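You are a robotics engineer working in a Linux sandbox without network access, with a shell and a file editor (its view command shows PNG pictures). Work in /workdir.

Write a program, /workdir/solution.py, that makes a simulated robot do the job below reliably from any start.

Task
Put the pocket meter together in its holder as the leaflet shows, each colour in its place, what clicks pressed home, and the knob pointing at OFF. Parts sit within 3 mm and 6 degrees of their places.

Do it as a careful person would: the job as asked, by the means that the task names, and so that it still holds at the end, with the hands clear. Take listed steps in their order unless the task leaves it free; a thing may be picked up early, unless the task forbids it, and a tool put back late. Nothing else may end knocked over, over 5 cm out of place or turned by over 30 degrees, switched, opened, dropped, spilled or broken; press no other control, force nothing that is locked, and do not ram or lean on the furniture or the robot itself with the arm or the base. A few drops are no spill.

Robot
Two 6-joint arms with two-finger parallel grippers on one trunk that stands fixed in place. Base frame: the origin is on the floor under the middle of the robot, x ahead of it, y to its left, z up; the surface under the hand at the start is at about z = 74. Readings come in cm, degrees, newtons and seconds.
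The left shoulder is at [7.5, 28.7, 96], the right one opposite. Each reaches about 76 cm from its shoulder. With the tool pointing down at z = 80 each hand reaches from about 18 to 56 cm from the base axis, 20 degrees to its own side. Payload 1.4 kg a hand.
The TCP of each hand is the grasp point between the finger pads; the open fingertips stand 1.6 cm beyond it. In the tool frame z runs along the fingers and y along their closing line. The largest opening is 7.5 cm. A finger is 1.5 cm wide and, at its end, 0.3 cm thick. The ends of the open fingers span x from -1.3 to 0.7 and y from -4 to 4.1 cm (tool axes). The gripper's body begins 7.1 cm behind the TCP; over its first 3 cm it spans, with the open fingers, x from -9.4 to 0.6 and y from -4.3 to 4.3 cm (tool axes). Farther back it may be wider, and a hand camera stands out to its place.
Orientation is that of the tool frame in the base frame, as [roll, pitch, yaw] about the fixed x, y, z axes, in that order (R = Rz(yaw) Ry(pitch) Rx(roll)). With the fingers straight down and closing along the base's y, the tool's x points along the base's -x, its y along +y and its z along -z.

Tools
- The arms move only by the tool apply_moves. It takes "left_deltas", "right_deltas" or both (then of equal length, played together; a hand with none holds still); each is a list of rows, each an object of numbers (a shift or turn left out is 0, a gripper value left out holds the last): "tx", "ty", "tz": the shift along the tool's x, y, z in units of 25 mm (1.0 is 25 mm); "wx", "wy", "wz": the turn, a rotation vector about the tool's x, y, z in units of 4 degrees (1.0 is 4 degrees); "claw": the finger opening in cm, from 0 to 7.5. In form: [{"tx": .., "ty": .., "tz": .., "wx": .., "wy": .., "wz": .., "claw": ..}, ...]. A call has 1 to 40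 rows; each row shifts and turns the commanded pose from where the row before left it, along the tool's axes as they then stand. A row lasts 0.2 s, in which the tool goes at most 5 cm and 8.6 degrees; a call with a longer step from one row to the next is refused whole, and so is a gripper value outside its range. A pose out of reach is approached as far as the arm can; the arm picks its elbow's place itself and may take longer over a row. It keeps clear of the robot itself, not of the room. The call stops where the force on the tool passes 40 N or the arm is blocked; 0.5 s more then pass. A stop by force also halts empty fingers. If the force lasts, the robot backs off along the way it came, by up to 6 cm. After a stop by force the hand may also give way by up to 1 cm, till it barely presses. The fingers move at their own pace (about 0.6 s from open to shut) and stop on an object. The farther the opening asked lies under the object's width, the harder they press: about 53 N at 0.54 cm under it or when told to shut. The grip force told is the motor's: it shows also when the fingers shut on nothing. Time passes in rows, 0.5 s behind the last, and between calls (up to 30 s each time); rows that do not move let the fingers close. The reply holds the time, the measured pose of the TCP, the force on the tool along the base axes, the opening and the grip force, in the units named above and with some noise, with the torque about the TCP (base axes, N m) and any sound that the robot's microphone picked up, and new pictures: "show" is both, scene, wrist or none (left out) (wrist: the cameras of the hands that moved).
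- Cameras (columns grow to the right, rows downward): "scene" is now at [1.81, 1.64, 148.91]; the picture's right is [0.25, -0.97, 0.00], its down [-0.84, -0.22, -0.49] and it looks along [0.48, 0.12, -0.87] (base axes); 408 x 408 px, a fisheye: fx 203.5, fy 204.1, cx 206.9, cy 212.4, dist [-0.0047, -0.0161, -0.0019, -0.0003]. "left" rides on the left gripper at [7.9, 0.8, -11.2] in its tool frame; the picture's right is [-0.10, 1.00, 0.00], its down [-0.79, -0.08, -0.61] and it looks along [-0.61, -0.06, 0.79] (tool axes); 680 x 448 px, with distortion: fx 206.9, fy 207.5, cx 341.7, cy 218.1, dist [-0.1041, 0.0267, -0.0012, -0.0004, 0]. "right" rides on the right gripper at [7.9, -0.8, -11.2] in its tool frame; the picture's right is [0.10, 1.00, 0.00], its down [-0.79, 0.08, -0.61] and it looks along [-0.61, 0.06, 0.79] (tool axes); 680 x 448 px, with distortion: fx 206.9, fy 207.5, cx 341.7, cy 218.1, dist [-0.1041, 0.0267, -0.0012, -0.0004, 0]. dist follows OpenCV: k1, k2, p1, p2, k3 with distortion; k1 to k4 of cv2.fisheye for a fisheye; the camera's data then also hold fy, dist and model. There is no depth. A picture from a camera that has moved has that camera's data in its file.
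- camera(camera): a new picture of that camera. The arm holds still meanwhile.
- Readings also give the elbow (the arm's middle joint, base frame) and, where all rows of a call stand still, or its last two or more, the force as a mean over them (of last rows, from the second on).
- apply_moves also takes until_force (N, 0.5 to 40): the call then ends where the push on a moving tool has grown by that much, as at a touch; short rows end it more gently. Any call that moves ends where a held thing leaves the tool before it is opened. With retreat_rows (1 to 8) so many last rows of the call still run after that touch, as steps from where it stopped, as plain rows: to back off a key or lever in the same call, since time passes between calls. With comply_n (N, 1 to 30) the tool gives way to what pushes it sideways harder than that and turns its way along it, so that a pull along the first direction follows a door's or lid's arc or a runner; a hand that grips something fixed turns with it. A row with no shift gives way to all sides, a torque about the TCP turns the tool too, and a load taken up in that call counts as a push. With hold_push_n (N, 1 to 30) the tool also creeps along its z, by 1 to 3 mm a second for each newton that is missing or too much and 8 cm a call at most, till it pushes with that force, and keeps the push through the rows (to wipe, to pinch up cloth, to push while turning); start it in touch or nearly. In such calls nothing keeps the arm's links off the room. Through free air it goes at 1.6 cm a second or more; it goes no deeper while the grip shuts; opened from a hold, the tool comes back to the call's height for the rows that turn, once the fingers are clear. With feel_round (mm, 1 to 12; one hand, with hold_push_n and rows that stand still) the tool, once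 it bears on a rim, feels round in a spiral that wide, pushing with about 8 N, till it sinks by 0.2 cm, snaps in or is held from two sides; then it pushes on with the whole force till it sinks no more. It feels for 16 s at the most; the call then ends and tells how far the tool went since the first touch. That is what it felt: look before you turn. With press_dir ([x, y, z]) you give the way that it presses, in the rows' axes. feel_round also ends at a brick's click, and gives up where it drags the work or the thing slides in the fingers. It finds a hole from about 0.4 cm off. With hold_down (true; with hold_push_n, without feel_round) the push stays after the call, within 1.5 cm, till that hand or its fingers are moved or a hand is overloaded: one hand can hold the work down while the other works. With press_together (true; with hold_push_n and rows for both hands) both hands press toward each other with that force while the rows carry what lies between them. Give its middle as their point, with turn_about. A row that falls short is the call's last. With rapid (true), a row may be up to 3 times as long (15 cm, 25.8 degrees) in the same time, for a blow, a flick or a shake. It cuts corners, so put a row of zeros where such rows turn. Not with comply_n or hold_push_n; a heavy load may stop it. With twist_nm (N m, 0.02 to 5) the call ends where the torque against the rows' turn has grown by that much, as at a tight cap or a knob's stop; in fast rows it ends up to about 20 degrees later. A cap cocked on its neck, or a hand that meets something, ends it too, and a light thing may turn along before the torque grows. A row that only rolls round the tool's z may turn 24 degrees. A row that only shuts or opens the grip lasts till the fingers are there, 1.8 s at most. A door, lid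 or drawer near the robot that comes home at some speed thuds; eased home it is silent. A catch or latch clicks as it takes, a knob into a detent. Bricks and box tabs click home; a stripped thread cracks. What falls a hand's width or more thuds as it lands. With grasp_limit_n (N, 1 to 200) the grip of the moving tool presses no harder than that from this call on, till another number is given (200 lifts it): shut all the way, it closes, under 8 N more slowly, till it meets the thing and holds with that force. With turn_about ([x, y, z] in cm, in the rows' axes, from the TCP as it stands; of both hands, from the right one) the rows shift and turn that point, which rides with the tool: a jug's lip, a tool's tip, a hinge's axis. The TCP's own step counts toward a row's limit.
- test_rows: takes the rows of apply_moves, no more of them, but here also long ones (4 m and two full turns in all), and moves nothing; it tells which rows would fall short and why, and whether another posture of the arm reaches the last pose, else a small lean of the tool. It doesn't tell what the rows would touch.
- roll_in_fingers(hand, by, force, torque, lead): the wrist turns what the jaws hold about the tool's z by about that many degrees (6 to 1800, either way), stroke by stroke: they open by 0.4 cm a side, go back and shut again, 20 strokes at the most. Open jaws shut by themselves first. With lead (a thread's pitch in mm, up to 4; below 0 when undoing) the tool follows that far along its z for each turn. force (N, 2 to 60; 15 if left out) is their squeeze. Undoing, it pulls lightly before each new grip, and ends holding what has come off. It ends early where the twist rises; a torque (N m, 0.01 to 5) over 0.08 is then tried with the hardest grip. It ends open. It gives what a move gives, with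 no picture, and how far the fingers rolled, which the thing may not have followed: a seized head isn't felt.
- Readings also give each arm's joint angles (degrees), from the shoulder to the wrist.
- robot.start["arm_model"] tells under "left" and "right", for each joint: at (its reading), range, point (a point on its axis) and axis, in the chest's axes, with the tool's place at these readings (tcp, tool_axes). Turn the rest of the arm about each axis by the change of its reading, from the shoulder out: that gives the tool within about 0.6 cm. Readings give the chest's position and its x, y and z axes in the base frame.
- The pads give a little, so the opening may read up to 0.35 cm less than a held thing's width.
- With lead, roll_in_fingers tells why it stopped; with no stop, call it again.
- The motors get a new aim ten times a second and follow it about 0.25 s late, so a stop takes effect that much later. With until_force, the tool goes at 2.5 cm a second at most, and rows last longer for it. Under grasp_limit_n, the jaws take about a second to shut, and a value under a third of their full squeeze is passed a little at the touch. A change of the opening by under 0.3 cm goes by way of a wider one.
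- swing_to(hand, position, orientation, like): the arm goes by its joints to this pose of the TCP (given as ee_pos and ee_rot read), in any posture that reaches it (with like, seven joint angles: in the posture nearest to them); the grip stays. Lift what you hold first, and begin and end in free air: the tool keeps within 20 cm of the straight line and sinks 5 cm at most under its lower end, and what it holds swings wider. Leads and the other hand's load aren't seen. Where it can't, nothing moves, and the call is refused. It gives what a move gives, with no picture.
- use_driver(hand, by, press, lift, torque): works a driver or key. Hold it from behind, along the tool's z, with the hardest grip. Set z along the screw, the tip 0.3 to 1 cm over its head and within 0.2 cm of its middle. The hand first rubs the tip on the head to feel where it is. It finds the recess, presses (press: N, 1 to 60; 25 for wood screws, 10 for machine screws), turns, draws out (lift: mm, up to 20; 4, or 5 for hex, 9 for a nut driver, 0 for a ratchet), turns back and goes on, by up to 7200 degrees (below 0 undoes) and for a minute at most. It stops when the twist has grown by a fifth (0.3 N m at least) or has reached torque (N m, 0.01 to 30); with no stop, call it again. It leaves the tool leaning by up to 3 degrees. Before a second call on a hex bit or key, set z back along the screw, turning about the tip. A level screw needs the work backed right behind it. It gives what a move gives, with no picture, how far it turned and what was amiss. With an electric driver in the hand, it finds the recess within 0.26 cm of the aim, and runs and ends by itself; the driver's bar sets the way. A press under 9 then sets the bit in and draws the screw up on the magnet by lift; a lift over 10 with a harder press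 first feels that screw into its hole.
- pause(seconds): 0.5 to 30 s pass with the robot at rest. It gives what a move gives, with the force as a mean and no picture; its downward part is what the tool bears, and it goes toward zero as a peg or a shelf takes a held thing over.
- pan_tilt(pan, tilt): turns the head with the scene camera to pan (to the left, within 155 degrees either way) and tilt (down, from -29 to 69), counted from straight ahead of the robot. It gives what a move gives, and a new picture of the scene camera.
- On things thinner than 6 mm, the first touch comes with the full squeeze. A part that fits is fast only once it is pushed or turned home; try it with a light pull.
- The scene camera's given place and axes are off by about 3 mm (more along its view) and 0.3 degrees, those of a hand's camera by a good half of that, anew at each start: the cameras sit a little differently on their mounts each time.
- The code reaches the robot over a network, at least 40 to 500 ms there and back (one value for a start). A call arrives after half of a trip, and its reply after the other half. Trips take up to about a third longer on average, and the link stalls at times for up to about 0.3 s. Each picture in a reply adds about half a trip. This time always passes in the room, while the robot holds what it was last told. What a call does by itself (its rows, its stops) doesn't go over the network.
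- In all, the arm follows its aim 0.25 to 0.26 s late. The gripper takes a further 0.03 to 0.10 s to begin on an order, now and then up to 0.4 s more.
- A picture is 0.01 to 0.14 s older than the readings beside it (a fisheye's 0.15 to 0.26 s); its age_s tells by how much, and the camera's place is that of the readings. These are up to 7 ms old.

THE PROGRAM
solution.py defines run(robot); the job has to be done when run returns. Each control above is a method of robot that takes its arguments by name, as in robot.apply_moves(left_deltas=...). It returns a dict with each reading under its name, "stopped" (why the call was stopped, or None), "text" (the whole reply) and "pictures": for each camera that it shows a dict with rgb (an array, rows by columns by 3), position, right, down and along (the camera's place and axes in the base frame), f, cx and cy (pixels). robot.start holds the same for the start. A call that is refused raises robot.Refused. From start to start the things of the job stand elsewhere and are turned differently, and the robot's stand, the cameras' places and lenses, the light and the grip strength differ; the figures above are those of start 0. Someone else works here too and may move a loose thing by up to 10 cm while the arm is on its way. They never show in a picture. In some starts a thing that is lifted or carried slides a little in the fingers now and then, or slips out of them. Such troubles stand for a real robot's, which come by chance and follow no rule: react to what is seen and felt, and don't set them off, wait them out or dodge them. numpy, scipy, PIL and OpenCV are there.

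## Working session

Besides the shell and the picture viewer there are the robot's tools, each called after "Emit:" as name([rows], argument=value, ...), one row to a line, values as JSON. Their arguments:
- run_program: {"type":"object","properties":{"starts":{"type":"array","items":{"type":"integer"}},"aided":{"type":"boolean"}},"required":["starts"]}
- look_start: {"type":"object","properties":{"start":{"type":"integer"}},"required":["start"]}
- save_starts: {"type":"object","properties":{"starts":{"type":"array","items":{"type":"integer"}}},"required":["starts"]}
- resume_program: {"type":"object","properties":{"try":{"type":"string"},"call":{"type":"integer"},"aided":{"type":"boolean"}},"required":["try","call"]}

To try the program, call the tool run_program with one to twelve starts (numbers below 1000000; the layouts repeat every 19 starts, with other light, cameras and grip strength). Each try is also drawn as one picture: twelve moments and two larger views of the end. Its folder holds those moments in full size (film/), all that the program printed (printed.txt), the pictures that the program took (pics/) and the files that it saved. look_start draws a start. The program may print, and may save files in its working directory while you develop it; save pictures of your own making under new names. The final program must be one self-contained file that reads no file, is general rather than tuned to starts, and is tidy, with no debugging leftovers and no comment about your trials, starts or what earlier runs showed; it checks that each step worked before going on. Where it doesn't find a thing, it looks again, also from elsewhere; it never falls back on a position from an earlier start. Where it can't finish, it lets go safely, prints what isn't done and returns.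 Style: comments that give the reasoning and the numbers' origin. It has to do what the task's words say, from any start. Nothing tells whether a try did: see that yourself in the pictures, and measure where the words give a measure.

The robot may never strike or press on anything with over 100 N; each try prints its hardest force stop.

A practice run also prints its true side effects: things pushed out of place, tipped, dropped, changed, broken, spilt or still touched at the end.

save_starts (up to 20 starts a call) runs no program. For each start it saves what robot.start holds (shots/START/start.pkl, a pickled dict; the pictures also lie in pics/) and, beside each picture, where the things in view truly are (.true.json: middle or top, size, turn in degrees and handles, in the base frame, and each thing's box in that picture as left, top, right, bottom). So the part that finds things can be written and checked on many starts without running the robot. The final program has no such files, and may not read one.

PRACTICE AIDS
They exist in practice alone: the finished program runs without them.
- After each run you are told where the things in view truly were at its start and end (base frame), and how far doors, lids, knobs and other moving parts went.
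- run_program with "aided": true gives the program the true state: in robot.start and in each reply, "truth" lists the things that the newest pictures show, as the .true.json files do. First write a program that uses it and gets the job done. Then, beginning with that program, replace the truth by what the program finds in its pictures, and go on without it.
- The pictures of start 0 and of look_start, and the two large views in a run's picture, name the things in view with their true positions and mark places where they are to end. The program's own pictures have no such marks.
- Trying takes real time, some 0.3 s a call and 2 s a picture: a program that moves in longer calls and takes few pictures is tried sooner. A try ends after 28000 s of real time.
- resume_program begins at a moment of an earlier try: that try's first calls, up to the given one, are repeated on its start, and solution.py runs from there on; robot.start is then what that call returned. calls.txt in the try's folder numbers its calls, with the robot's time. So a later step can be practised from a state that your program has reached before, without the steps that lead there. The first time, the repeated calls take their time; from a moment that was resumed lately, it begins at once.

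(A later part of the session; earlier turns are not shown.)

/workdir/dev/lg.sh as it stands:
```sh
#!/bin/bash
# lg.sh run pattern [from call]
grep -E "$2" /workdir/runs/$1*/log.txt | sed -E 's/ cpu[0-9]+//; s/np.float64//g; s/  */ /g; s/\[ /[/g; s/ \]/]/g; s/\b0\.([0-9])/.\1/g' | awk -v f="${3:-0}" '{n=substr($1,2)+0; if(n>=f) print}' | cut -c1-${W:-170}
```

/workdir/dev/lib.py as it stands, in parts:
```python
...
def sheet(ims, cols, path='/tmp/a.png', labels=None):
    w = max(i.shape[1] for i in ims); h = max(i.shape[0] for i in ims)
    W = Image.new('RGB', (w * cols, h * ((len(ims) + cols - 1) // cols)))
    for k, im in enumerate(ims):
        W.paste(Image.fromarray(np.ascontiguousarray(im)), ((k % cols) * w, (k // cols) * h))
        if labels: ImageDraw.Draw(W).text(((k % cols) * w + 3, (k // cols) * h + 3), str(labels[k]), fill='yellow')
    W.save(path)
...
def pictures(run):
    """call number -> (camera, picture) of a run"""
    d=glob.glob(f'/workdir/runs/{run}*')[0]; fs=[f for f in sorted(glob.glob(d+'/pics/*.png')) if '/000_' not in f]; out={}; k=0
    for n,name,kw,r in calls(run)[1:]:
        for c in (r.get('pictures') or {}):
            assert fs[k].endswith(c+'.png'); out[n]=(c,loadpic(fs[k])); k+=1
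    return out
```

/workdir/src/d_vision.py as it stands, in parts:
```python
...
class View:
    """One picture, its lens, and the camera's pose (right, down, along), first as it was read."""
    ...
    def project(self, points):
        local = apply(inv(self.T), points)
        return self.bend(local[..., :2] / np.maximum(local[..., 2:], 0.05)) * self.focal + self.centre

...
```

Emit:
run_program(starts=[324,325,328,329,332,333,334,335,339,340,341])

```text
start 324: the program ran to its end; ended at 593 s after 349 calls; force stops 0; side effects: none; picture: runs/043_start324/film.png
truly, at the start (base frame, cm): meter board middle [34.3, 15.0, 77.1], turned -107.0 degrees; display block middle [45.8, -17.9, 75.5], turned -96.0 degrees; switch rotor middle [36.4, -8.2, 75.5], turned -29.0 degrees; block battery middle [47.9, -8.1, 75.6], turned 68.0 degrees; white fuse middle [30.1, -9.8, 75.9], turned -96.0 degrees; orange fuse middle [30.5, -5.8, 75.9], turned -96.0 degrees; white button middle [40.6, -14.7, 75.5], turned 62.0 degrees; black button middle [26.3, -19.4, 75.5], turned 36.0 degrees; meter front shell middle [36.9, 23.3, 75.7], turned -107.0 degrees; range knob middle [32.5, -18.0, 75.9], turned -45.0 degrees; black socket collar middle [37.3, -14.1, 75.3], turned -175.0 degrees; red socket collar middle [28.0, -16.3, 75.3], turned 21.0 degrees; parts board middle [38.1, -12.6, 75.0], turned -96.0 degrees; parts board middle [35.7, 19.3, 74.9], turned -107.0 degrees; folded grey t-shirt middle [41.9, -43.7, 76.9], turned -89.0 degrees; meter back shell middle [43.5, 3.0, 75.8], turned -90.0 degrees
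truly, at the end (base frame, cm): meter board middle [43.5, 2.9, 77.9], turned -90.0 degrees; display block middle [47.6, 2.9, 77.5], turned -90.0 degrees; white button middle [50.1, 4.2, 78.3], turned 76.0 degrees; black button middle [50.1, 1.6, 78.3], turned 66.0 degrees; meter front shell middle [43.5, 3.0, 77.7], turned -90.0 degrees; range knob middle [44.1, 3.0, 79.0], turned -90.0 degrees; black socket collar middle [36.9, 4.3, 79.1], turned -161.0 degrees; red socket collar middle [36.9, 1.7, 79.1], turned 33.0 degrees; folded grey t-shirt middle [41.9, -43.7, 76.9], turned -89.0 degrees; folded grey t-shirt middle [42.6, -43.4, 74.9], turned -91.0 degrees; remote control middle [29.5, -65.5, 74.8], turned -88.0 degrees; mended tuner middle [45.3, -65.0, 74.9], turned -2.0 degrees; parts board middle [35.7, 19.3, 74.9], turned -107.0 degrees; battery pack middle [55.7, -68.0, 74.8], turned -94.0 degrees; parts board middle [38.1, -12.6, 75.0], turned -96.0 degrees
The meter is together, with the knob at OFF.

start 325: the program ran to its end; ended at 366 s after 204 calls; force stops 0; side effects: none; picture: runs/043_start325/film.png
truly, at the start (base frame, cm): meter board middle [31.8, 20.7, 77.1], turned -87.0 degrees; display block middle [41.6, -15.8, 76.1], turned 21.0 degrees; switch rotor middle [41.3, -3.0, 75.5], turned 38.0 degrees; block battery middle [46.0, -5.2, 75.6], turned -92.0 degrees; white fuse middle [29.5, -7.5, 75.9], turned -92.0 degrees; orange fuse middle [29.6, -3.5, 75.9], turned -92.0 degrees; white button middle [32.8, -18.2, 75.5], turned 70.0 degrees; black button middle [33.4, -6.3, 75.5], turned 87.0 degrees; meter front shell middle [31.4, 29.4, 75.7], turned -87.0 degrees; range knob middle [39.1, -9.1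, 75.9], turned -126.0 degrees; black socket collar middle [32.8, -13.5, 75.3], turned 59.0 degrees; red socket collar middle [34.1, -10.0, 75.3], turned -92.0 degrees; meter back shell middle [38.5, 8.0, 75.8], turned -90.0 degrees; parts board middle [37.6, -9.7, 75.0], turned -92.0 degrees; parts board middle [31.6, 25.2, 74.9], turned -87.0 degrees; folded grey t-shirt middle [36.9, -38.7, 76.9], turned -89.0 degrees
truly, at the end (base frame, cm): meter board middle [38.4, 8.0, 77.9], turned -90.0 degrees; display block middle [41.6, -15.8, 76.0], turned 21.0 degrees; switch rotor middle [39.0, 8.0, 77.5], turned 53.0 degrees; white fuse middle [35.0, 9.3, 77.6], turned -90.0 degrees; orange fuse middle [35.0, 6.7, 77.6], turned -90.0 degrees; black button middle [45.0, 6.7, 78.3], turned 122.0 degrees; meter front shell middle [31.4, 29.4, 75.7], turned -87.0 degrees; range knob middle [39.1, -9.1, 75.9], turned -126.0 degrees; black socket collar middle [32.8, -13.5, 75.3], turned 59.0 degrees; red socket collar middle [34.1, -10.0, 75.3], turned -92.0 degrees; folded grey t-shirt middle [36.9, -38.7, 76.9], turned -89.0 degrees; remote control middle [24.5, -60.5, 74.8], turned -88.0 degrees; folded grey t-shirt middle [37.6, -38.4, 74.9], turned -91.0 degrees; mended tuner middle [40.3, -60.0, 74.9], turned -2.0 degrees; parts board middle [31.6, 25.2, 74.9], turned -87.0 degrees; battery pack middle [50.7, -63.0, 74.8], turned -94.0 degrees
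Stopped at display: it is nowhere to be seen.
Not in place: display, front shell, knob, black collar, red collar.

start 328: the program ran to its end; ended at 524 s after 337 calls; force stops 0; side effects: none; picture: runs/043_start328/film.png
truly, at the start (base frame, cm): meter board middle [46.4, 24.9, 77.1], turned -97.0 degrees; display block middle [58.2, -13.0, 75.5], turned -167.0 degrees; switch rotor middle [47.6, -0.7, 75.5], turned 138.0 degrees; block battery middle [55.9, -3.3, 75.6], turned 0.0 degrees; white fuse middle [42.4, -2.8, 75.9], turned -91.0 degrees; orange fuse middle [42.4, 1.2, 75.9], turned -91.0 degrees; white button middle [46.0, 3.6, 75.5], turned -67.0 degrees; black button middle [41.5, 3.7, 75.5], turned -173.0 degrees; meter front shell middle [47.4, 33.6, 75.7], turned -97.0 degrees; range knob middle [52.5, -10.4, 76.0], turned -91.0 degrees; black socket collar middle [41.7, -5.2, 75.3], turned 92.0 degrees; red socket collar middle [53.5, 2.8, 75.3], turned 129.0 degrees; parts board middle [46.9, 29.4, 74.9], turned -97.0 degrees; meter back shell middle [53.5, 13.0, 75.8], turned -90.0 degrees; remote control middle [39.5, -55.5, 74.8], turned -88.0 degrees; folded grey t-shirt middle [51.9, -33.7, 76.9], turned -89.0 degrees
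truly, at the end (base frame, cm): meter board middle [53.5, 13.1, 77.9], turned -90.0 degrees; display block middle [57.7, 13.0, 77.5], turned -90.0 degrees; white button middle [60.1, 14.3, 78.3], turned -53.0 degrees; black button middle [60.1, 11.7, 78.3], turned -158.0 degrees; meter front shell middle [53.5, 13.1, 77.7], turned -90.0 degrees; range knob middle [54.1, 13.0, 79.0], turned -90.0 degrees; black socket collar middle [46.9, 14.4, 79.1], turned 125.0 degrees; red socket collar middle [46.9, 11.8, 79.1], turned 144.0 degrees; remote control middle [39.5, -55.5, 74.8], turned -88.0 degrees; folded grey t-shirt middle [51.9, -33.7, 76.9], turned -89.0 degrees; parts board middle [46.9, 29.4, 74.9], turned -97.0 degrees; folded grey t-shirt middle [52.6, -33.4, 74.9], turned -91.0 degrees; mended tuner middle [55.4, -55.0, 74.9], turned -2.0 degrees
The meter is together, with the knob at OFF.

start 329: the program ran to its end; ended at 485 s after 300 calls; force stops 0; side effects: none; picture: runs/043_start329/film.png
truly, at the start (base frame, cm): meter board middle [37.5, 27.3, 77.1], turned -102.0 degrees; display block middle [50.2, -7.5, 75.5], turned -82.0 degrees; switch rotor middle [37.7, -10.5, 75.5], turned 128.0 degrees; block battery middle [49.0, 1.7, 75.6], turned -82.0 degrees; white fuse middle [33.1, -3.2, 75.9], turned -82.0 degrees; orange fuse middle [32.6, 0.7, 75.9], turned -82.0 degrees; white button middle [42.3, -4.4, 75.5], turned -91.0 degrees; black button middle [45.5, -2.1, 75.5], turned -164.0 degrees; meter front shell middle [39.3, 35.8, 75.7], turned -102.0 degrees; range knob middle [44.2, -9.3, 76.0], turned -82.0 degrees; black socket collar middle [38.5, 3.6, 75.3], turned -33.0 degrees; red socket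 collar middle [38.1, -5.0, 75.3], turned -82.0 degrees; meter back shell middle [38.5, 13.0, 75.8], turned -90.0 degrees; parts board middle [38.4, 31.7, 74.9], turned -102.0 degrees; parts board middle [41.5, -4.1, 75.0], turned -82.0 degrees; folded grey t-shirt middle [36.9, -33.7, 76.9], turned -89.0 degrees
truly, at the end (base frame, cm): meter board middle [38.4, 13.0, 77.9], turned -90.0 degrees; display block middle [42.6, 13.0, 77.5], turned -90.0 degrees; white button middle [45.0, 14.3, 78.3], turned -60.0 degrees; black button middle [45.0, 11.7, 78.3], turned -148.0 degrees; meter front shell middle [38.5, 13.0, 77.7], turned -90.0 degrees; range knob middle [39.1, 13.0, 79.0], turned -89.0 degrees; black socket collar middle [31.9, 14.3, 79.1], turned -19.0 degrees; red socket collar middle [31.8, 11.8, 79.1], turned -65.0 degrees; remote control middle [24.5, -55.5, 74.8], turned -88.0 degrees; folded grey t-shirt middle [36.9, -33.7, 76.9], turned -89.0 degrees; mended tuner middle [40.4, -55.0, 74.9], turned -2.0 degrees; folded grey t-shirt middle [37.6, -33.4, 74.9], turned -91.0 degrees; parts board middle [38.4, 31.7, 74.9], turned -102.0 degrees; battery pack middle [50.7, -58.0, 74.8], turned -94.0 degrees; meter back shell middle [38.5, 13.0, 75.8], turned -90.0 degrees
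The meter is together, with the knob at OFF.

start 332: the program ran to its end; ended at 476 s after 303 calls; force stops 0; side effects: none; picture: runs/043_start332/film.png
truly, at the start (base frame, cm): meter board middle [53.5, 29.5, 77.1], turned -90.0 degrees; display block middle [50.2, -4.8, 75.5], turned -49.0 degrees; switch rotor middle [38.7, -4.5, 75.5], turned 158.0 degrees; block battery middle [52.2, 5.4, 75.6], turned -96.0 degrees; white fuse middle [35.6, 4.2, 75.9], turned -96.0 degrees; orange fuse middle [36.0, 8.2, 75.9], turned -96.0 degrees; white button middle [34.7, -0.7, 75.5], turned -91.0 degrees; black button middle [38.6, 10.6, 75.5], turned -37.0 degrees; meter front shell middle [53.5, 38.2, 75.7], turned -90.0 degrees; range knob middle [41.6, 0.2, 75.9], turned 3.0 degrees; black socket collar middle [46.1, 0.6, 75.3], turned 120.0 degrees; red socket collar middle [51.6, 0.5, 75.3], turned 125.0 degrees; remote control middle [39.5, -50.5, 74.8], turned -88.0 degrees; folded grey t-shirt middle [51.9, -28.7, 76.9], turned -89.0 degrees; folded grey t-shirt middle [52.6, -28.4, 74.9], turned -91.0 degrees; mended tuner middle [55.4, -50.0, 74.9], turned -2.0 degrees
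truly, at the end (base frame, cm): meter board middle [53.5, 18.0, 77.9], turned -90.0 degrees; display block middle [57.7, 18.0, 77.5], turned -90.0 degrees; white button middle [60.1, 19.3, 78.3], turned -61.0 degrees; black button middle [60.1, 16.7, 78.3], turned -18.0 degrees; meter front shell middle [53.5, 18.0, 77.7], turned -90.0 degrees; range knob middle [54.1, 18.0, 79.0], turned -90.0 degrees; black socket collar middle [46.9, 19.3, 79.1], turned 133.0 degrees; red socket collar middle [46.9, 16.7, 79.1], turned 139.0 degrees; remote control middle [39.5, -50.5, 74.8], turned -88.0 degrees; mended tuner middle [55.4, -50.0, 74.9], turned -2.0 degrees; folded grey t-shirt middle [51.9, -28.7, 76.9], turned -89.0 degrees; parts board middle [53.5, 34.0, 74.9], turned -90.0 degrees; folded grey t-shirt middle [52.6, -28.4, 74.9], turned -91.0 degrees
The meter is together, with the knob at OFF.

start 333: the program ran to its end; ended at 767 s after 383 calls; force stops 0; side effects: none; picture: runs/043_start333/film.png
truly, at the start (base frame, cm): meter board middle [50.6, 16.5, 77.1], turned -75.0 degrees; display block middle [60.1, -15.8, 75.5], turned 10.0 degrees; switch rotor middle [52.6, -11.2, 75.5], turned -88.0 degrees; block battery middle [59.8, -9.7, 75.6], turned -43.0 degrees; white fuse middle [42.3, -12.7, 75.9], turned -88.0 degrees; orange fuse middle [42.1, -8.7, 75.9], turned -88.0 degrees; white button middle [49.5, -22.4, 75.5], turned -12.0 degrees; black button middle [43.4, -20.6, 75.5], turned 33.0 degrees; meter front shell middle [48.4, 24.9, 75.7], turned -75.0 degrees; range knob middle [52.3, -16.1, 75.9], turned -11.0 degrees; red socket collar middle [61.0, -20.3, 75.3], turned 139.0 degrees; meter back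 shell middle [48.5, 3.0, 75.8], turned -90.0 degrees; parts board middle [50.5, -14.4, 75.0], turned -88.0 degrees; parts board middle [49.4, 20.9, 74.9], turned -75.0 degrees; folded grey t-shirt middle [46.9, -43.7, 76.9], turned -89.0 degrees; folded grey t-shirt middle [47.6, -43.4, 74.9], turned -91.0 degrees
truly, at the end (base frame, cm): meter board middle [48.4, 3.0, 77.9], turned -90.0 degrees; display block middle [52.7, 3.0, 77.5], turned 90.0 degrees; switch rotor middle [49.1, 3.0, 77.5], turned -72.0 degrees; white button middle [55.0, 4.3, 78.3], turned 3.0 degrees; black button middle [55.0, 1.7, 78.3], turned 48.0 degrees; meter front shell middle [48.5, 3.0, 77.7], turned -90.0 degrees; range knob middle [49.1, 3.0, 79.0], turned -90.0 degrees; black socket collar middle [41.9, 4.3, 79.1], turned -54.0 degrees; red socket collar middle [41.9, 1.7, 79.1], turned 169.0 degrees; folded grey t-shirt middle [46.9, -43.7, 76.9], turned -89.0 degrees; remote control middle [34.5, -65.5, 74.8], turned -88.0 degrees; folded grey t-shirt middle [47.6, -43.4, 74.9], turned -91.0 degrees; mended tuner middle [50.3, -65.0, 74.9], turned -2.0 degrees; parts board middle [49.4, 20.9, 74.9], turned -75.0 degrees
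Pressed and seen in place, but with no click heard: battery.
The meter is together, with the knob at OFF.

start 334: the program ran to its end; ended at 752 s after 380 calls; force stops 0; side effects: none; picture: runs/043_start334/film.png
truly, at the start (base frame, cm): meter board middle [50.1, 8.2, 77.1], turned -97.0 degrees; display block middle [50.9, -25.8, 76.0], turned 103.0 degrees; switch rotor middle [51.1, -13.4, 75.5], turned -97.0 degrees; block battery middle [57.3, -14.4, 75.6], turned -97.0 degrees; white fuse middle [40.6, -15.1, 75.9], turned -97.0 degrees; orange fuse middle [41.1, -11.1, 75.9], turned -97.0 degrees; white button middle [41.4, -23.8, 75.5], turned -150.0 degrees; black button middle [49.9, -19.9, 75.5], turned 103.0 degrees; meter front shell middle [51.1, 16.9, 75.7], turned -97.0 degrees; range knob middle [45.6, -17.4, 75.9], turned 120.0 degrees; black socket collar middle [38.5, -24.8, 75.3], turned 79.0 degrees; red socket collar middle [40.6, -20.1, 75.3], turned -163.0 degrees; parts board middle [48.5, -18.1, 75.0], turned -97.0 degrees; meter back shell middle [48.5, -2.0, 75.8], turned -90.0 degrees; parts board middle [50.6, 12.7, 74.9], turned -97.0 degrees; folded grey t-shirt middle [46.9, -48.7, 76.9], turned -89.0 degrees
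truly, at the end (base frame, cm): meter board middle [48.5, -2.0, 77.9], turned -90.0 degrees; display block middle [52.7, -2.0, 77.5], turned 90.0 degrees; white button middle [55.1, -0.7, 78.3], turned -134.0 degrees; black button middle [55.1, -3.3, 78.3], turned 118.0 degrees; meter front shell middle [48.5, -2.0, 77.7], turned -90.0 degrees; range knob middle [49.1, -2.0, 79.0], turned -89.0 degrees; black socket collar middle [41.9, -0.7, 79.1], turned 112.0 degrees; red socket collar middle [41.9, -3.3, 79.1], turned -163.0 degrees; folded grey t-shirt middle [46.9, -48.7, 76.9], turned -89.0 degrees; folded grey t-shirt middle [47.6, -48.4, 74.9], turned -91.0 degrees; remote control middle [34.5, -70.5, 74.8], turned -88.0 degrees; mended tuner middle [50.3, -70.0, 74.9], turned -2.0 degrees
The meter is together, with the knob at OFF.

start 335: the program ran to its end; ended at 872 s after 387 calls; force stops 0; side effects: none; picture: runs/043_start335/film.png
truly, at the start (base frame, cm): meter board middle [36.8, 20.3, 77.1], turned -102.0 degrees; display block middle [47.9, -8.0, 75.5], turned 99.0 degrees; switch rotor middle [39.6, -2.4, 75.5], turned -83.0 degrees; block battery middle [45.8, -0.8, 75.6], turned 89.0 degrees; white fuse middle [29.8, -6.6, 75.9], turned -83.0 degrees; orange fuse middle [29.3, -2.7, 75.9], turned -83.0 degrees; white button middle [33.0, -16.2, 75.5], turned -150.0 degrees; black button middle [34.7, -8.5, 75.5], turned -177.0 degrees; meter front shell middle [38.6, 28.8, 75.7], turned -102.0 degrees; range knob middle [38.9, -7.7, 75.9], turned 35.0 degrees; black socket collar middle [38.7, -13.2, 75.3], turned -37.0 degrees; red socket collar middle [42.9, -12.0, 75.3], turned 61.0 degrees; parts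 board middle [37.7, 24.7, 74.9], turned -102.0 degrees; meter back shell middle [38.5, 8.0, 75.8], turned -90.0 degrees; parts board middle [38.2, -7.6, 75.0], turned -83.0 degrees; folded grey t-shirt middle [36.9, -38.7, 76.9], turned -89.0 degrees
truly, at the end (base frame, cm): meter board middle [38.4, 8.0, 77.9], turned -90.0 degrees; display block middle [42.7, 8.0, 77.5], turned 90.0 degrees; white button middle [45.0, 9.3, 78.3], turned -135.0 degrees; black button middle [45.0, 6.7, 78.3], turned -161.0 degrees; meter front shell middle [38.5, 8.0, 77.7], turned -90.0 degrees; range knob middle [34.0, -2.2, 75.8], turned 125.0 degrees; black socket collar middle [38.7, -13.2, 75.3], turned -37.0 degrees; red socket collar middle [42.9, -12.0, 75.3], turned 61.0 degrees; folded grey t-shirt middle [36.9, -38.7, 76.9], turned -89.0 degrees; remote control middle [24.5, -60.5, 74.8], turned -88.0 degrees; folded grey t-shirt middle [37.6, -38.4, 74.9], turned -91.0 degrees; mended tuner middle [40.4, -60.0, 74.9], turned -2.0 degrees; parts board middle [37.7, 24.7, 74.9], turned -102.0 degrees; battery pack middle [50.7, -63.0, 74.8], turned -94.0 degrees
Stopped at knob: it could not be gripped.
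Not in place: knob, black collar, red collar.

start 339: the program ran to its end; ended at 533 s after 291 calls; force stops 0; side effects: none; picture: runs/043_start339/film.png
truly, at the start (base frame, cm): meter board middle [28.9, 18.8, 77.1], turned -106.0 degrees; display block middle [45.6, -9.5, 75.5], turned 177.0 degrees; switch rotor middle [33.0, -5.1, 75.5], turned 178.0 degrees; block battery middle [43.9, -3.9, 75.6], turned 133.0 degrees; white fuse middle [28.0, -6.7, 75.9], turned -85.0 degrees; orange fuse middle [27.6, -2.7, 75.9], turned -85.0 degrees; white button middle [28.1, -15.3, 75.5], turned -85.0 degrees; black button middle [31.0, -16.0, 75.5], turned 101.0 degrees; meter front shell middle [31.3, 27.2, 75.7], turned -106.0 degrees; range knob middle [37.8, -1.5, 75.9], turned 67.0 degrees; black socket collar middle [32.3, -10.8, 75.3], turned 18.0 degrees; red socket collar middle [38.7, -6.6, 75.3], turned 155.0 degrees; parts board middle [30.1, 23.1, 74.9], turned -106.0 degrees; parts board middle [36.3, -7.9, 75.0], turned -85.0 degrees; meter back shell middle [38.5, 8.0, 75.8], turned -90.0 degrees; folded grey t-shirt middle [36.9, -38.7, 76.9], turned -89.0 degrees
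truly, at the end (base frame, cm): meter board middle [38.4, 8.1, 77.9], turned -90.0 degrees; display block middle [42.6, 8.1, 77.5], turned 90.0 degrees; white button middle [45.0, 9.4, 78.3], turned -54.0 degrees; black button middle [45.0, 6.8, 78.3], turned 131.0 degrees; meter front shell middle [38.5, 8.0, 77.7], turned -90.0 degrees; range knob middle [39.1, 8.0, 79.0], turned -90.0 degrees; black socket collar middle [31.9, 9.3, 79.1], turned 49.0 degrees; red socket collar middle [31.9, 6.7, 79.1], turned 155.0 degrees; folded grey t-shirt middle [36.9, -38.7, 76.9], turned -89.0 degrees; remote control middle [24.5, -60.5, 74.8], turned -88.0 degrees; folded grey t-shirt middle [37.6, -38.4, 74.9], turned -91.0 degrees; mended tuner middle [40.4, -60.0, 74.9], turned -2.0 degrees; parts board middle [30.1, 23.1, 74.9], turned -106.0 degrees; battery pack middle [50.7, -63.0, 74.8], turned -94.0 degrees
The meter is together, with the knob at OFF.

start 340: the program ran to its end; ended at 522 s after 329 calls; force stops 0; side effects: none; picture: runs/043_start340/film.png
truly, at the start (base frame, cm): meter board middle [48.6, 13.5, 77.1], turned -88.0 degrees; display block middle [58.0, -14.1, 75.5], turned 40.0 degrees; switch rotor middle [47.0, -6.0, 75.5], turned -172.0 degrees; block battery middle [57.7, -5.4, 75.6], turned -94.0 degrees; white fuse middle [41.2, -9.5, 75.9], turned -94.0 degrees; orange fuse middle [41.5, -5.5, 75.9], turned -94.0 degrees; white button middle [37.6, -19.1, 75.5], turned -93.0 degrees; black button middle [45.8, -12.2, 75.5], turned 115.0 degrees; meter front shell middle [48.3, 22.1, 75.7], turned -88.0 degrees; range knob middle [51.4, -11.9, 75.9], turned 100.0 degrees; red socket collar middle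 [46.1, -15.8, 75.3], turned -18.0 degrees; parts board middle [49.2, -12.0, 75.0], turned -94.0 degrees; parts board middle [48.4, 17.9, 74.9], turned -88.0 degrees; meter back shell middle [48.5, 3.0, 75.8], turned -90.0 degrees; folded grey t-shirt middle [46.9, -43.7, 76.9], turned -89.0 degrees; folded grey t-shirt middle [47.6, -43.4, 74.9], turned -91.0 degrees
truly, at the end (base frame, cm): meter board middle [48.5, 3.0, 77.9], turned -90.0 degrees; display block middle [52.7, 3.0, 77.5], turned 90.0 degrees; switch rotor middle [49.1, 3.0, 77.5], turned -157.0 degrees; white button middle [55.1, 4.3, 78.3], turned -77.0 degrees; black button middle [55.1, 1.7, 78.3], turned 115.0 degrees; meter front shell middle [48.5, 3.0, 77.7], turned -90.0 degrees; range knob middle [49.1, 3.0, 79.0], turned -90.0 degrees; black socket collar middle [41.9, 4.3, 79.1], turned -10.0 degrees; red socket collar middle [41.9, 1.7, 79.1], turned 25.0 degrees; folded grey t-shirt middle [46.9, -43.7, 76.9], turned -89.0 degrees; remote control middle [34.5, -65.5, 74.8], turned -88.0 degrees; folded grey t-shirt middle [47.6, -43.4, 74.9], turned -91.0 degrees; mended tuner middle [50.3, -65.0, 74.9], turned -2.0 degrees; parts board middle [48.4, 17.9, 74.9], turned -88.0 degrees
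The meter is together, with the knob at OFF.

start 341: the program ran to its end; ended at 571 s after 291 calls; force stops 0; side effects: none; picture: runs/043_start341/film.png
truly, at the start (base frame, cm): meter board middle [40.3, 20.5, 77.1], turned -108.0 degrees; display block middle [44.2, -11.5, 75.5], turned 172.0 degrees; switch rotor middle [38.9, -5.8, 75.5], turned 27.0 degrees; block battery middle [46.0, -5.1, 75.6], turned -100.0 degrees; white fuse middle [29.4, -4.8, 75.9], turned -100.0 degrees; orange fuse middle [30.1, -0.9, 75.9], turned -100.0 degrees; white button middle [28.5, -13.6, 75.5], turned -46.0 degrees; black button middle [34.6, -9.6, 75.5], turned 69.0 degrees; meter front shell middle [42.9, 28.8, 75.7], turned -108.0 degrees; range knob middle [38.1, -14.1, 76.0], turned -100.0 degrees; black socket collar middle [44.8, -15.0, 75.3], turned 78.0 degrees; red socket collar middle [34.6, -3.8, 75.3], turned 113.0 degrees; meter back shell middle [43.5, 8.0, 75.8], turned -90.0 degrees; parts board middle [41.6, 24.8, 74.9], turned -108.0 degrees; folded grey t-shirt middle [41.9, -38.7, 76.9], turned -89.0 degrees; remote control middle [29.5, -60.5, 74.8], turned -88.0 degrees
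truly, at the end (base frame, cm): meter board middle [43.5, 8.0, 77.9], turned -90.0 degrees; display block middle [47.7, 8.0, 77.5], turned -90.0 degrees; black button middle [50.1, 6.7, 78.3], turned 99.0 degrees; meter front shell middle [43.5, 8.0, 77.7], turned -90.0 degrees; range knob middle [44.1, 8.0, 79.0], turned -90.0 degrees; black socket collar middle [36.9, 9.3, 79.1], turned 109.0 degrees; red socket collar middle [36.9, 6.7, 79.1], turned 113.0 degrees; remote control middle [29.5, -60.5, 74.8], turned -88.0 degrees; folded grey t-shirt middle [41.9, -38.7, 76.9], turned -89.0 degrees; folded grey t-shirt middle [42.6, -38.4, 74.9], turned -91.0 degrees; mended tuner middle [45.4, -60.0, 74.9], turned -2.0 degrees; parts board middle [41.6, 24.8, 74.9], turned -108.0 degrees; battery pack middle [55.7, -63.0, 74.8], turned -94.0 degrees; green plug middle [55.7, 64.5, 74.6], turned 90.0 degrees
The meter is together, with the knob at OFF.
```

```bash
cd /workdir && export OMP_NUM_THREADS=1 OPENBLAS_NUM_THREADS=1 && W=170 dev/lg.sh 043_start325 'display' 0 | grep -v '] look' | head -30; echo; W=170 dev/lg.sh 043_start335 'knob|shut|down|  in |grip|load' 255 | grep -v '] look' | head -70
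```

```text
[12 27s] tipped display .48 .55 15.55 [.46 15.54 0.] [41.42 -15.5 76.07]
[12 27s] find display merit .23 score .48 178 [41.62 -15.38 75.56] 112.6 .02 [[.23, .48], [.22, .36], [.21, .16], [.21, .31], [.21, .2]]
[14 33s] tipped display .36 .28 20.64 [2.54 20.49 0.] [41.1 -15.52 76.24]
[14 33s] find display merit .22 score .36 165 [41.09 -15.79 75.56] 81.67 .03 [[.23, .32], [.22, .38]]
[16 37s] tipped display .49 .47 15.2 [-1.04 15.17 -0.] [41.56 -15.49 76.07]
[16 37s] find display merit .31 score .49 188 [41.88 -15.35 75.56] 112.33 .05 [[.36, .2], [.31, .44], [.3, .31], [.28, .21], [.28, .16]]
[191 331s] SNAP display call 191
[194 341s] tipped display .31 .5 14.17 [2.56 13.94 -0.] [41.94 -15.36 75.99]
[194 341s] find display merit .23 score .5 183 [41.78 -15.33 75.32] 108.55 14.17 [[.23, .3], [.23, .16], [.22, .27], [.21, .21], [.21, .17]]
[196 343s] tipped display .49 .35 14.88 [9.52 11.43 0.] [40.53 -15.93 76.14]
[196 343s] find display merit .22 score .49 128 [40.39 -15.54 75.54] 17.5 .02 [[.22, .46], [.22, .49], [.21, .34]]
[198 347s] tipped display .41 .25 21.31 [19.62 8.32 0.] [42.22 -16.33 75.86]
[198 347s] find display merit .3 score .41 196 [42.02 -16.17 75.54] 114.34 .03 [[.31, .25], [.3, .43], [.29, .25], [.27, .18], [.26, .43]]
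[201 357s] find display nothing
[203 360s] find display nothing

[255 483s] down [-.2 .04 -.25 .05 .27 -.1]
[260 491s] shut 4.32 4.4 21.3
[261 491s] grip slip [.03 -0. .09 -0. .29 -0.] fit [-.02 -.01 -0. -.08 .22 -.15] dz [.02 -.01 -.01 -.16 .23 -.1]
[264 497s] load .74 [-.01 -0. 0. -.01 -.08 -.05] .77 [-.11 0. .14 .05 -1.13 .14] 
[266 500s] load .72 [-.01 -0. 0. -.03 -.07 -.22] .75 [-.07 -0. .08 .01 -.96 -.03] 
[268 502s] load .76 [-0. 0. 0. -.01 -.09 -.06] .75 [-.08 0. .09 .1 -1.15 .18] 
[269 505s] in [.02 -.02 -.2 -.58 -.64 .45] [-3.4, -3.0, 4.1] 4.32 False
[270 505s] load .6 [0. -0. 0. -.02 -.06 -.07] .61 [-0. -0. 0. -.02 -.22 -.08] 
[280 527s] down [-.02 -.06 -.08 -.15 .15 .14]
[284 534s] shut 5.96 6.0 21.5
[285 534s] grip slip [.02 0. .02 -0. -.04 0.] fit [.04 0. .01 .32 .14 .06] dz [-.01 -.06 -.03 -.41 .19 .07]
[288 540s] load .9 [0. 0. 0. -.03 .04 -0.] .91 [0. -0. .01 -.03 .05 0.] 
[290 543s] load .9 [-0. -0. 0. -.03 -.02 .02] .91 [-0. -0. .01 .01 -.04 0.] 
[292 545s] load .92 [-0. -0. 0. .02 -.04 -.02] .92 [-0. -0. .01 .09 -.04 -.02] 
[293 549s] in [-.09 .04 -.02 .28 .41 -.24] [-3.3, 1.9, 4.0] 5.96 True
[296 553s] SNAP knob call 296
[299 564s] recall knob .28 119 [-.09 .06 0. .06 -.02 6.14]
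[299 564s] toppled knob .38 [(.43, 27), (.36, 25), (.4, 24), (.42, 32), (.39, 33), (.54, 41), (.31, 29), (.44, 36), (.39, 19), (.33, 36)]
[299 564s] tipped knob .54 .42 31.49 [27.88 -14.66 0.] [34.55 -1.75 75.86]
[299 564s] find knob merit .82 score .54 112 [34.75 -1.05 74.97] 34.71 41.45 [[.82, .38], [.81, .35], [.76, .34], [.74, .33], [.73, .34]]
[299 564s] PLAN knob False ('right', (1.3), 'yaw', 35, 45, 'lean', 8, 1.0, (0, 0, 0), array([34.5, -3. , 74.8]))
[302 574s] toppled knob .32 [(.26, 37), (.4, 36), (.28, 26), (.31, 29), (.39, 25), (.31, 26), (.29, 20), (.3, 18), (.36, 36), (.3, 23)]
[302 574s] tipped knob .32 .23 30.82 [30.79 -1.47 -0.] [34.24 -2.18 75.86]
[302 574s] review knob .26 .23 [-.52 -.84 .21 -18.48 -4.61 6.79]
[302 574s] toppled knob .24 [(.32, 41), (.4, 26), (.37, 35), (.32, 23), (.31, 35), (.24, 36), (.27, 33), (.29, 20), (.3, 13), (.28, 18)]
[302 574s] tipped knob .4 .42 26.73 [-20.08 17.65 0.] [34.25 -2.21 75.91]
[302 574s] find knob merit .59 score .42 157 [33.92 -2.58 74.93] 82.66 26.73 [[.6, .23], [.59, .24], [.55, .2], [.55, .25], [.53, .26]]
[304 583s] recall knob .57 96 [-.03 .03 -0. .07 .02 -.53]
[304 583s] toppled knob .39 [(.47, 24), (.39, 25), (.43, 30), (.38, 20), (.43, 33), (.37, 30), (.45, 37), (.33, 25), (.41, 24), (.38, 30)]
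[304 583s] tipped knob .39 .38 .67 [.09 .67 0.] [34.43 -1.76 75.89]
[304 583s] find knob merit .8 score .37 146 [34.43 -1.76 74.8] 46.52 .01 [[.8, .39], [.8, .39], [.78, .37], [.75, .32], [.74, .3]]
[306 588s] recall knob .53 112 [-.21 .07 0. -.12 -.18 5.96]
[306 588s] toppled knob .32 [(.36, 23), (.33, 25), (.48, 25), (.38, 27), (.32, 34), (.35, 29), (.32, 33), (.37, 36), (.33, 28), (.41, 25)]
[306 588s] tipped knob .48 .34 29.18 [25.33 -14.47 -0.] [34.58 -1.92 75.87]
[306 588s] find knob merit .72 score .48 109 [34.85 -1.56 74.88] 53.33 24.84 [[.72, .31], [.72, .33], [.66, .33], [.66, .3], [.65, .33]]
[308 593s] recall knob .45 109 [-.07 .01 -0. .01 -.01 -.52]
[308 593s] toppled knob .34 [(.4, 32), (.38, 26), (.44, 30), (.45, 28), (.45, 28), (.43, 34), (.43, 27), (.43, 27), (.4, 33), (.41, 31)]
[308 593s] tipped knob .45 .35 30.23 [-4.91 -29.83 -0.] [34.42 -1.72 75.83]
[308 593s] find knob merit .68 score .5 161 [34.91 -1.83 74.85] 5.99 27.66 [[.68, .42], [.68, .38], [.61, .39], [.61, .35], [.61, .42]]
[310 599s] recall knob .35 104 [-.16 -.15 -0. -.04 -.08 -1.3]
[310 599s] toppled knob .34 [(.39, 20), (.42, 25), (.41, 26), (.36, 30), (.37, 25), (.34, 25), (.38, 18), (.36, 30), (.25, 21), (.31, 32)]
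[310 599s] tipped knob .34 .34 1.04 [1.02 -.2 -0.] [34.59 -1.83 75.87]
[310 599s] find knob merit .76 score .34 146 [34.58 -1.81 74.8] 40.63 .02 [[.76, .34], [.76, .31], [.75, .27], [.73, .32], [.73, .29]]
[313 611s] recall knob .34 96 [-.15 -.03 0. .04 -.14 -5.07]
[313 611s] toppled knob .4 [(.57, 34), (.57, 34), (.62, 34), (.59, 30), (.55, 40), (.51, 33), (.48, 39), (.54, 31), (.52, 38), (.47, 34)]
[313 611s] tipped knob .62 .58 30.71 [-27.8 -13.06 0.] [34.38 -1.49 75.9]
[313 611s] find knob merit .82 score .58 142 [34.61 -1.98 75.] -46.69 30.85 [[.82, .38], [.81, .37], [.77, .37], [.76, .36], [.76, .36]]
[313 611s] PLAN knob False ('left', (.4), 'yaw', 313, 315, 'lean', 16, 1.0, (0, 0, 0), array([34.5, -3. , 74.8]))
[316 622s] toppled knob .3 [(.36, 46), (.36, 46), (.35, 19), (.18, 30), (.19, 30), (.37, 49), (.28, 23), (.33, 49), (.38, 49), (.32, 51)]
[316 622s] tipped knob .3 .26 31.57 [-28.02 -14.53 -0.] [34.57 -1.72 75.99]
[316 622s] review knob .28 .26 [.27 -.39 -.17 -.45 -.74 .01]
[316 622s] toppled knob .24 [(.19, 38), (.18, 35), (.23, 35), (.21, 35), (.2, 35), (.2, 28), (.19, 32), (.18, 35), (.35, 18), (.3, 24)]
[316 622s] tipped knob .35 .33 28.2 [-8.17 26.99 -0.] [34.88 -1.98 75.94]
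[316 622s] find knob merit .57 score .33 165 [34.39 -2.13 74.98] -84.88 28.2 [[.59, .22], [.59, .23], [.58, .24], [.57, .24], [.57, .23]]
[319 638s] recall knob .3 149 [-.01 -0. -0. -.16 -.17 -.7]
[319 638s] toppled knob .38 [(.48, 27), (.45, 26), (.48, 28), (.41, 32), (.36, 32), (.42, 35), (.42, 24), (.4, 21), (.32, 26), (.38, 29)]
[319 638s] tipped knob .48 .45 29.33 [17.12 -23.81 0.] [34.5 -1.74 75.89]
[319 638s] find knob merit .82 score .44 155 [34.85 -1.44 74.95] 55.54 28.85 [[.82, .38], [.81, .38], [.78, .37], [.73, .34], [.71, .34]]
[321 643s] recall knob .36 148 [.02 .03 0. -.03 .23 -.11]
[321 643s] toppled knob .34 [(.38, 24), (.34, 38), (.36, 35), (.39, 34), (.44, 25), (.34, 31), (.38, 23), (.42, 21), (.34, 34), (.4, 21)]
[321 643s] tipped knob .44 .35 30.03 [29.54 5.4 -0.] [34.56 -1.91 75.86]
[321 643s] find knob merit .71 score .35 152 [34.46 -1.38 74.91] -85.81 30.03 [[.71, .31], [.71, .31], [.65, .35], [.64, .34], [.64, .31]]
[323 647s] recall knob .47 130 [.03 .19 .01 -.26 -.11 5.41]
[323 647s] toppled knob .37 [(.4, 32), (.43, 27), (.48, 31), (.41, 29), (.36, 44), (.45, 30), (.39, 24), (.39, 26), (.41, 34), (.44, 34)]
[323 647s] tipped knob .48 .44 29.39 [28.05 -8.77 -0.] [34.46 -1.87 75.85]
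[323 647s] find knob merit .69 score .44 162 [34.62 -1.36 74.9] -122.26 29.39 [[.7, .28], [.69, .37], [.62, .35], [.62, .33], [.61, .36]]
[325 652s] recall knob .34 164 [.13 -.11 -0. .17 -.1 5.39]
[325 652s] toppled knob .39 [(.34, 26), (.39, 20), (.39, 29), (.39, 19), (.35, 22), (.37, 27), (.38, 30), (.41, 21), (.41, 18), (.34, 36)]
[325 652s] tipped knob .39 .38 1.06 [1. .34 -0.] [34.64 -1.86 75.89]
[325 652s] find knob merit .75 score .38 150 [34.6 -1.85 74.81] 33.47 .03 [[.75, .35], [.75, .38], [.74, .32], [.73, .3], [.72, .28]]
```

```bash
cd /workdir && export OMP_NUM_THREADS=1 OPENBLAS_NUM_THREADS=1 && python dev/odd.py 043 | cut -c1-330
```

```text
== 324
   front shell@223 l8 <STOPPED stopped in row 9 (left hand): the held thing left the tool; th> <INTERRUPTED front shell stopped in row 9 (left hand): the held thing l> find239:front shell merit .89 score .94 413 [36.54 23.34 74.84]
   front shell@239 l8 <STOPPED stopped in row 9 (left hand): the held thing left the tool; th> <INTERRUPTED front shell stopped in row 9 (left hand): the held thing l> find255:front shell merit .89 score .93 410 [36.52 23.21 74.84]
== 325
   white fuse@65 l0 in(0.7) p7(-0.8) h0.9 p12(-2.2) p17(-3.1) p22(-4.4)
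   white fuse@94 r24 
   rotor@173 l16 in(-1.1) h0.1 find194:display merit .23 score .5 183 [41.78 -15.33 75.32] find196:display merit .22 score .49 128 [40.39 -15.54 75.54] find198:display merit .3 score .41 196 [42.02 -16.17 75.54] find201:display nothing find203:display nothing
== 328
   white fuse@64 l30 SLID75:.43>.63[-.08 -0. -.13 .84 -.65 1.44] in(0.8) p7(-1.2) h1.1 p12(-2.8) p17(-4.5)*
== 329
   white button@108 l16 SLID119:.42>.75[-.03 -0. -.1 -.05 .03 -.09] in(-1.1)*
== 332
   front shell@208 l16 SLID222:.12>.9[.13 -0. .52 -.12 -.85 .04] in(-0.1) p7(-2.5)*
== 333
   battery@39 l8 in(4.3) p7(1.4) h-0.0 p12(-2.8) p17(-3.6) p3(-0.9) p17(-3.6) p3(-1.1) p17(-3.5) p22(-6.8)
   battery@73 l8 p7(-1.4) p12(-2.1) p17(-2.9) p3(-0.2) p17(-3.2) p3(-0.9) p17(-3.0) p22(-7.7)
   white button@172 r36 find177:white button nothing SLID183:.67>.8[-.04 -0. -.04 .09 .22 .09] in(-2.0)*
== 334
   battery@16 r30 find21:display nothing in(4.5) p7(2.5) h4.4 p12(-3.4)*
   white fuse@61 r30 SLID79:.4>.48[-.09 -0. -.15 .16 -.09 .28] in(3.0) p7(-0.9)*
   white button@108 r30 find113:white button nothing in(-2.1)*
   rotor@152 r16 in(-1.9) h-0.8 find176:display merit .4 score .58 195 [51.57 -25.36 75.54]
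   display@176 r24 find181:display merit .22 score .27 235 [53.78 -25.08 74.79] SLID188:.45>.56[-.2 -.04 .18 .52 -4.21 3.33] SLID190:.34>.52[.1 -.01 .23 2.04 6.68 6.79] in(4.7) in(4.2) in(4.5) in(4.6) in(4.2) in(3.9) <BACK display> in(3.2)
   red collar@334 r8 in(-1.3) p7(-2.0) h-0.8 p12(-3.1) heard361:pop
   red collar@363 l16 p7(-3.4)*
== 335
   white fuse@80 l0 in(2.2) p7(0.8) h2.1 p12(-2.0) p17(-2.7) p22(-4.2)
   white fuse@105 l24 p7(0.3) p12(-0.6) p17(-1.1) p8(0.0) p17(-3.3)*
   orange fuse@123 r0 in(0.8) p7(-1.8) h1.2 p12(-3.1) p17(-4.5) p22(-5.5)
   orange fuse@159 l24 p7(-1.6)*
   white button@175 r24 find181:white button nothing in(-2.7)*
   black button@201 l16 find205:knob merit .83 score .51 203 [34.63 -1.14 75.06] find207:knob merit .75 score .54 166 [35.39 -1.65 74.77] find217:knob merit .76 score .31 163 [34.25 -2.3 74.81] in(-2.3)*
   front shell@273 l8 in(-0.2)* find299:knob merit .82 score .54 112 [34.75 -1.05 74.97]
   knob@299 r8> find302:knob merit .59 score .42 157 [33.92 -2.58 74.93] find304:knob merit .8 score .37 146 [34.43 -1.76 74.8] find306:knob merit .72 score .48 109 [34.85 -1.56 74.88] find308:knob merit .68 score .5 161 [34.91 -1.83 74.85] find310:knob merit .76 score .34 146 [34.58 -1.81 74.8] find313:knob merit .82 score .58 
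   knob@313 l16> find316:knob merit .57 score .33 165 [34.39 -2.13 74.98] find319:knob merit .82 score .44 155 [34.85 -1.44 74.95] find321:knob merit .71 score .35 152 [34.46 -1.38 74.91] find323:knob merit .69 score .44 162 [34.62 -1.36 74.9] find325:knob merit .75 score .38 150 [34.6 -1.85 74.81]
   knob@328 l16> find331:knob merit .59 score .41 170 [34.53 -1.97 75.39] find334:knob merit .81 score .39 142 [34.47 -1.77 74.81] find336:knob merit .71 score .4 172 [34.76 -1.4 74.95] find338:knob merit .66 score .39 144 [34.95 -1.84 74.93] find340:knob merit .77 score .36 144 [34.59 -1.81 74.81]
   knob@343 l16> find346:knob merit .58 score .25 165 [34.49 -1.6 74.81] find349:knob merit .8 score .48 145 [34.85 -1.49 74.96] find351:knob merit .7 score .34 142 [34.45 -1.8 74.81] find353:knob merit .68 score .39 134 [34.42 -1.85 74.81] find355:knob merit .76 score .36 149 [34.59 -1.79 74.81]
   knob@358 l16> find361:knob merit .59 score .25 164 [34.51 -1.61 74.82] find364:knob merit .81 score .38 140 [34.47 -1.75 74.81] find366:knob merit .71 score .41 168 [34.75 -1.42 74.94] find368:knob merit .68 score .5 137 [34.92 -1.53 74.92]
   knob@368 r8> find371:knob merit .58 score .36 208 [34.24 -1.42 74.88] find373:knob merit .81 score .37 139 [34.45 -1.78 74.81] find375:knob merit .71 score .37 172 [34.72 -1.37 74.98] find377:knob merit .66 score .35 137 [34.39 -1.87 74.81] find379:knob merit .77 score .41 180 [34.73 -1.43 74.93] find382:knob merit .78 score 
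   knob@382 r16> 
== 339
   white button@108 l16 SLID120:.44>.6[-.02 -0. -.06 -.02 -.02 .03] in(-0.7)*
== 340
   battery@14 r36 in(3.3) p7(1.3) SLID41:.44>.57[-.05 .02 -.07 -.19 -.37 -.65] h5.9 p12(-4.4)*
   white fuse@67 l30 SLID81:.58>.7[-.05 .01 -.09 -.22 -3.69 -.44] in(1.7) p7(-1.0) h1.7 p12(-2.6)*
   white button@114 l30 
   white button@120 l30 find125:white button nothing in(-1.8)*
   black button@138 l30 find143:black button merit .95 score .9 59 [40.08 -17.98 74.77]
== 341
```

```bash
cd /workdir && export OMP_NUM_THREADS=1 OPENBLAS_NUM_THREADS=1 && cat > dev/at.py <<'E'
# at.py half RUN:x,y,z:n,n,... ... : crops round a world point
exec(open('/workdir/dev/lib.py').read())
h=int(sys.argv[1]); ims=[]; lab=[]
for a in sys.argv[2:]:
    run,p,ns=a.split(':'); P=pictures(run)
    for n in map(int,ns.split(',')):
        cx,cy=View(P[n][1]).project(np.array(p.split(','),float)).astype(int)
        im=np.pad(P[n][1]['rgb'],((300,300),(300,300),(0,0)))[cy+300-h:cy+300+h,cx+300-h:cx+300+h]
        ims.append(cv2.resize(im,(300,300),interpolation=cv2.INTER_CUBIC)[::-1,::-1]); lab.append(f'{run[-3:]} {n}')
sheet(ims,4,labels=lab)
E
W=200 dev/lg.sh 043_start335 'look|PLAN|heard' 170 | head -22 | cut -c1-150;  python dev/at.py 55 043_start325:41.6,-15.8,76:12,194,196 043_start334:50.9,-25.8,76:176 043_start335:34,-2.2,75.8:205,299,302,313
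```

```text
[170 316s] look left doubt 1.23 score .76 off [.03 .03 -.03 .04 -.02 .04] {}
[171 319s] EXTRA {'heard': 'snap'}
[175 323s] look left doubt 1.87 score .8 off [-.01 .04 .01 .03 -.04 0.] {}
[175 323s] PLAN white button True ('right', (1.0), 'yaw', 30, 45, 'lean', 24, 1.0, (0, 0, 0), array([45.5, 9.9, 77.7]))
[179 336s] look right doubt 4.01 score .81 off [-.04 .07 -.05 .35 -.1 .07] {}
[181 339s] look right doubt 2.87 score .81 off [.04 .07 -0. .08 -.13 .03] {'white button': (.21, 87)}
[185 345s] look right doubt 1.46 score .81 off [-.02 .01 -0. .01 -0. -.01] {'board': (.53, 104)}
[188 352s] look right doubt 3.88 score .81 off [-.12 -.12 -.06 -.21 0. -.02] {}
[190 355s] look right doubt 1.61 score .77 off [.02 -.02 -.07 -.09 .06 .12] {}
[193 359s] look right doubt 1.13 score .77 off [-.02 .03 .01 .09 .08 .04] {}
[197 364s] look right doubt 1.13 score .77 off [-0. 0. .03 .01 0. -0.] {}
[198 367s] EXTRA {'heard': 'snap'}
[201 371s] look right doubt 1.5 score .78 off [.01 -.04 -.07 -.12 -.09 -.11] {}
[201 371s] PLAN black button True ('left', (.1), 'yaw', 315, 330, 'lean', 16, 1.0, (0, 0, 0), array([45.5, 7.2, 77.7]))
[205 386s] look left doubt 4.05 score .84 off [-.02 .23 -.2 .29 -.1 .04] {'knob': (.01, 157)}
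[207 392s] look left doubt 2.1 score .78 off [0. -.01 -.03 .15 .03 .06] {'knob': (.21, 236)}
[214 408s] look left doubt 1.25 score .78 off [-.04 -.03 -.04 -.1 0. -.12] {'knob': (.48, 176)}
[217 416s] look left doubt 3.5 score .83 off [-.14 -.16 .11 -.05 -.11 -.06] {'knob': (.09, 124)}
[219 421s] look left doubt 1.7 score .82 off [-.01 -.02 -0. -0. .02 -.04] {}
[221 423s] look left doubt 1.14 score .82 off [-.01 -.02 -.01 -.04 .05 -.01] {}
[222 427s] EXTRA {'heard': 'snap'}
[225 431s] look left doubt 1.57 score .82 off [.05 .01 0. -0. .17 -.08] {}
```

View /tmp/a.png

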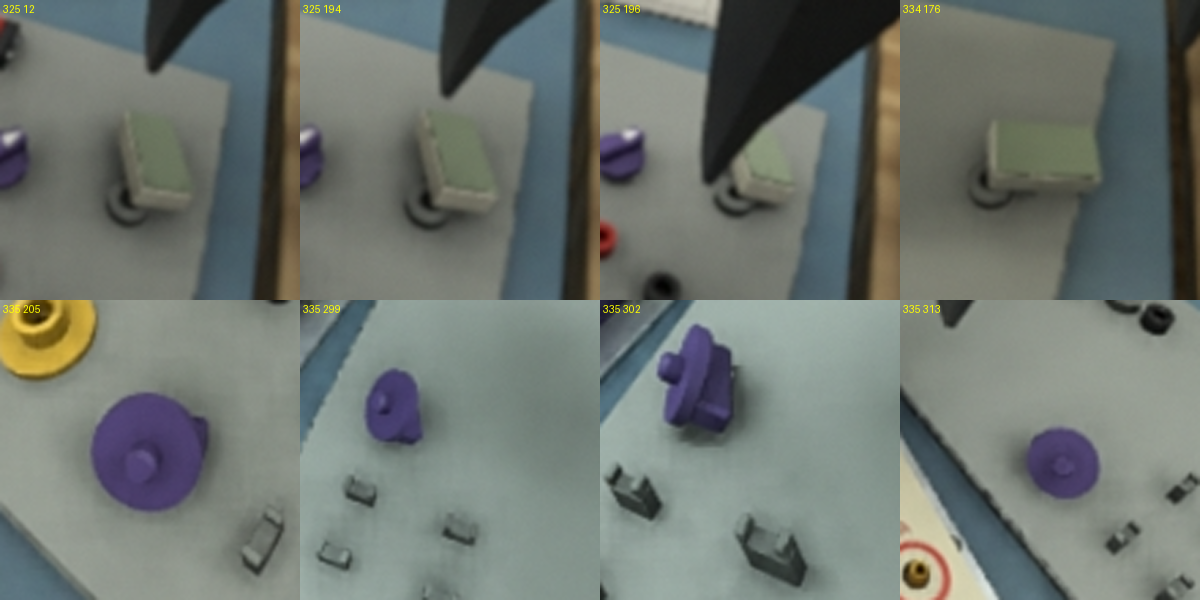

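```bash
cd /workdir && export OMP_NUM_THREADS=1 OPENBLAS_NUM_THREADS=1 && W=200 dev/lg.sh 043_start335 'knob' 0 | head -8 | cut -c1-170; W=60 dev/lg.sh 043_start335 '] look' 0 | awk '{printf "%s%s ",$1,substr($4,1,1)}' | cut -c1-400;  python dev/at.py 130 043_start335:37,-5,75.8:13,127,179,185,188,201,205,217
```

```text
[12 28s] find knob merit .77 score .92 134 [39.31 -7.09 74.8] 124.73 .05 [[.77, .92], [.72, .73], [.67, .91], [.65, .64], [.64, .9]]
[205 386s] look left doubt 4.05 score .84 off [-.02 .23 -.2 .29 -.1 .04] {'knob': (.01, 157)}
[205 386s] toppled knob .01 []
[205 386s] tipped knob .01 .01 .04 [.01 -.04 -0.] [39.29 -7.07 75.89]
[205 386s] review knob .01 .01 [0. 0. 0. 0. 0. 0.]
[205 386s] toppled knob .35 [(.32, 37), (.4, 30), (.37, 31), (.43, 29), (.44, 28), (.42, 28), (.41, 25), (.45, 24), (.54, 26), (.43, 24)]
[205 386s] tipped knob .54 .51 28.58 [25.03 -13.8 -0.] [34.38 -1.6 76.02]
[205 386s] find knob merit .83 score .51 203 [34.63 -1.14 75.06] -140.21 28.58 [[.87, .27], [.86, .28], [.84, .33], [.83, .25], [.83, .34]]
[5l [7l [10r [12r [14r [17r [19r [22r [25r [27r [31r [35r [38r [40r [43r [46r [48r [50r [53r [58r [62l [64l [67l [70l [72l [75l [77l [80l [83l [85l [88l [91l [93l [96l [103l [105l [108l [110l [113l [123l [127r [129r [132r [135r [137r [144r [147r [150r [157r [159r [163l [165l [170l [175l [179r [181r [185r [188r [190r [193r [197r [201r [205l [207l [214l [217l [219l [221l [225l [228l [230l [234l [237Traceback (most recent call last):
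  File "/workdir/dev/at.py", line 7, in <module>
    cx,cy=View(P[n][1]).project(np.array(p.split(','),float)).astype(int)
               ~^^^
KeyError: 13
```

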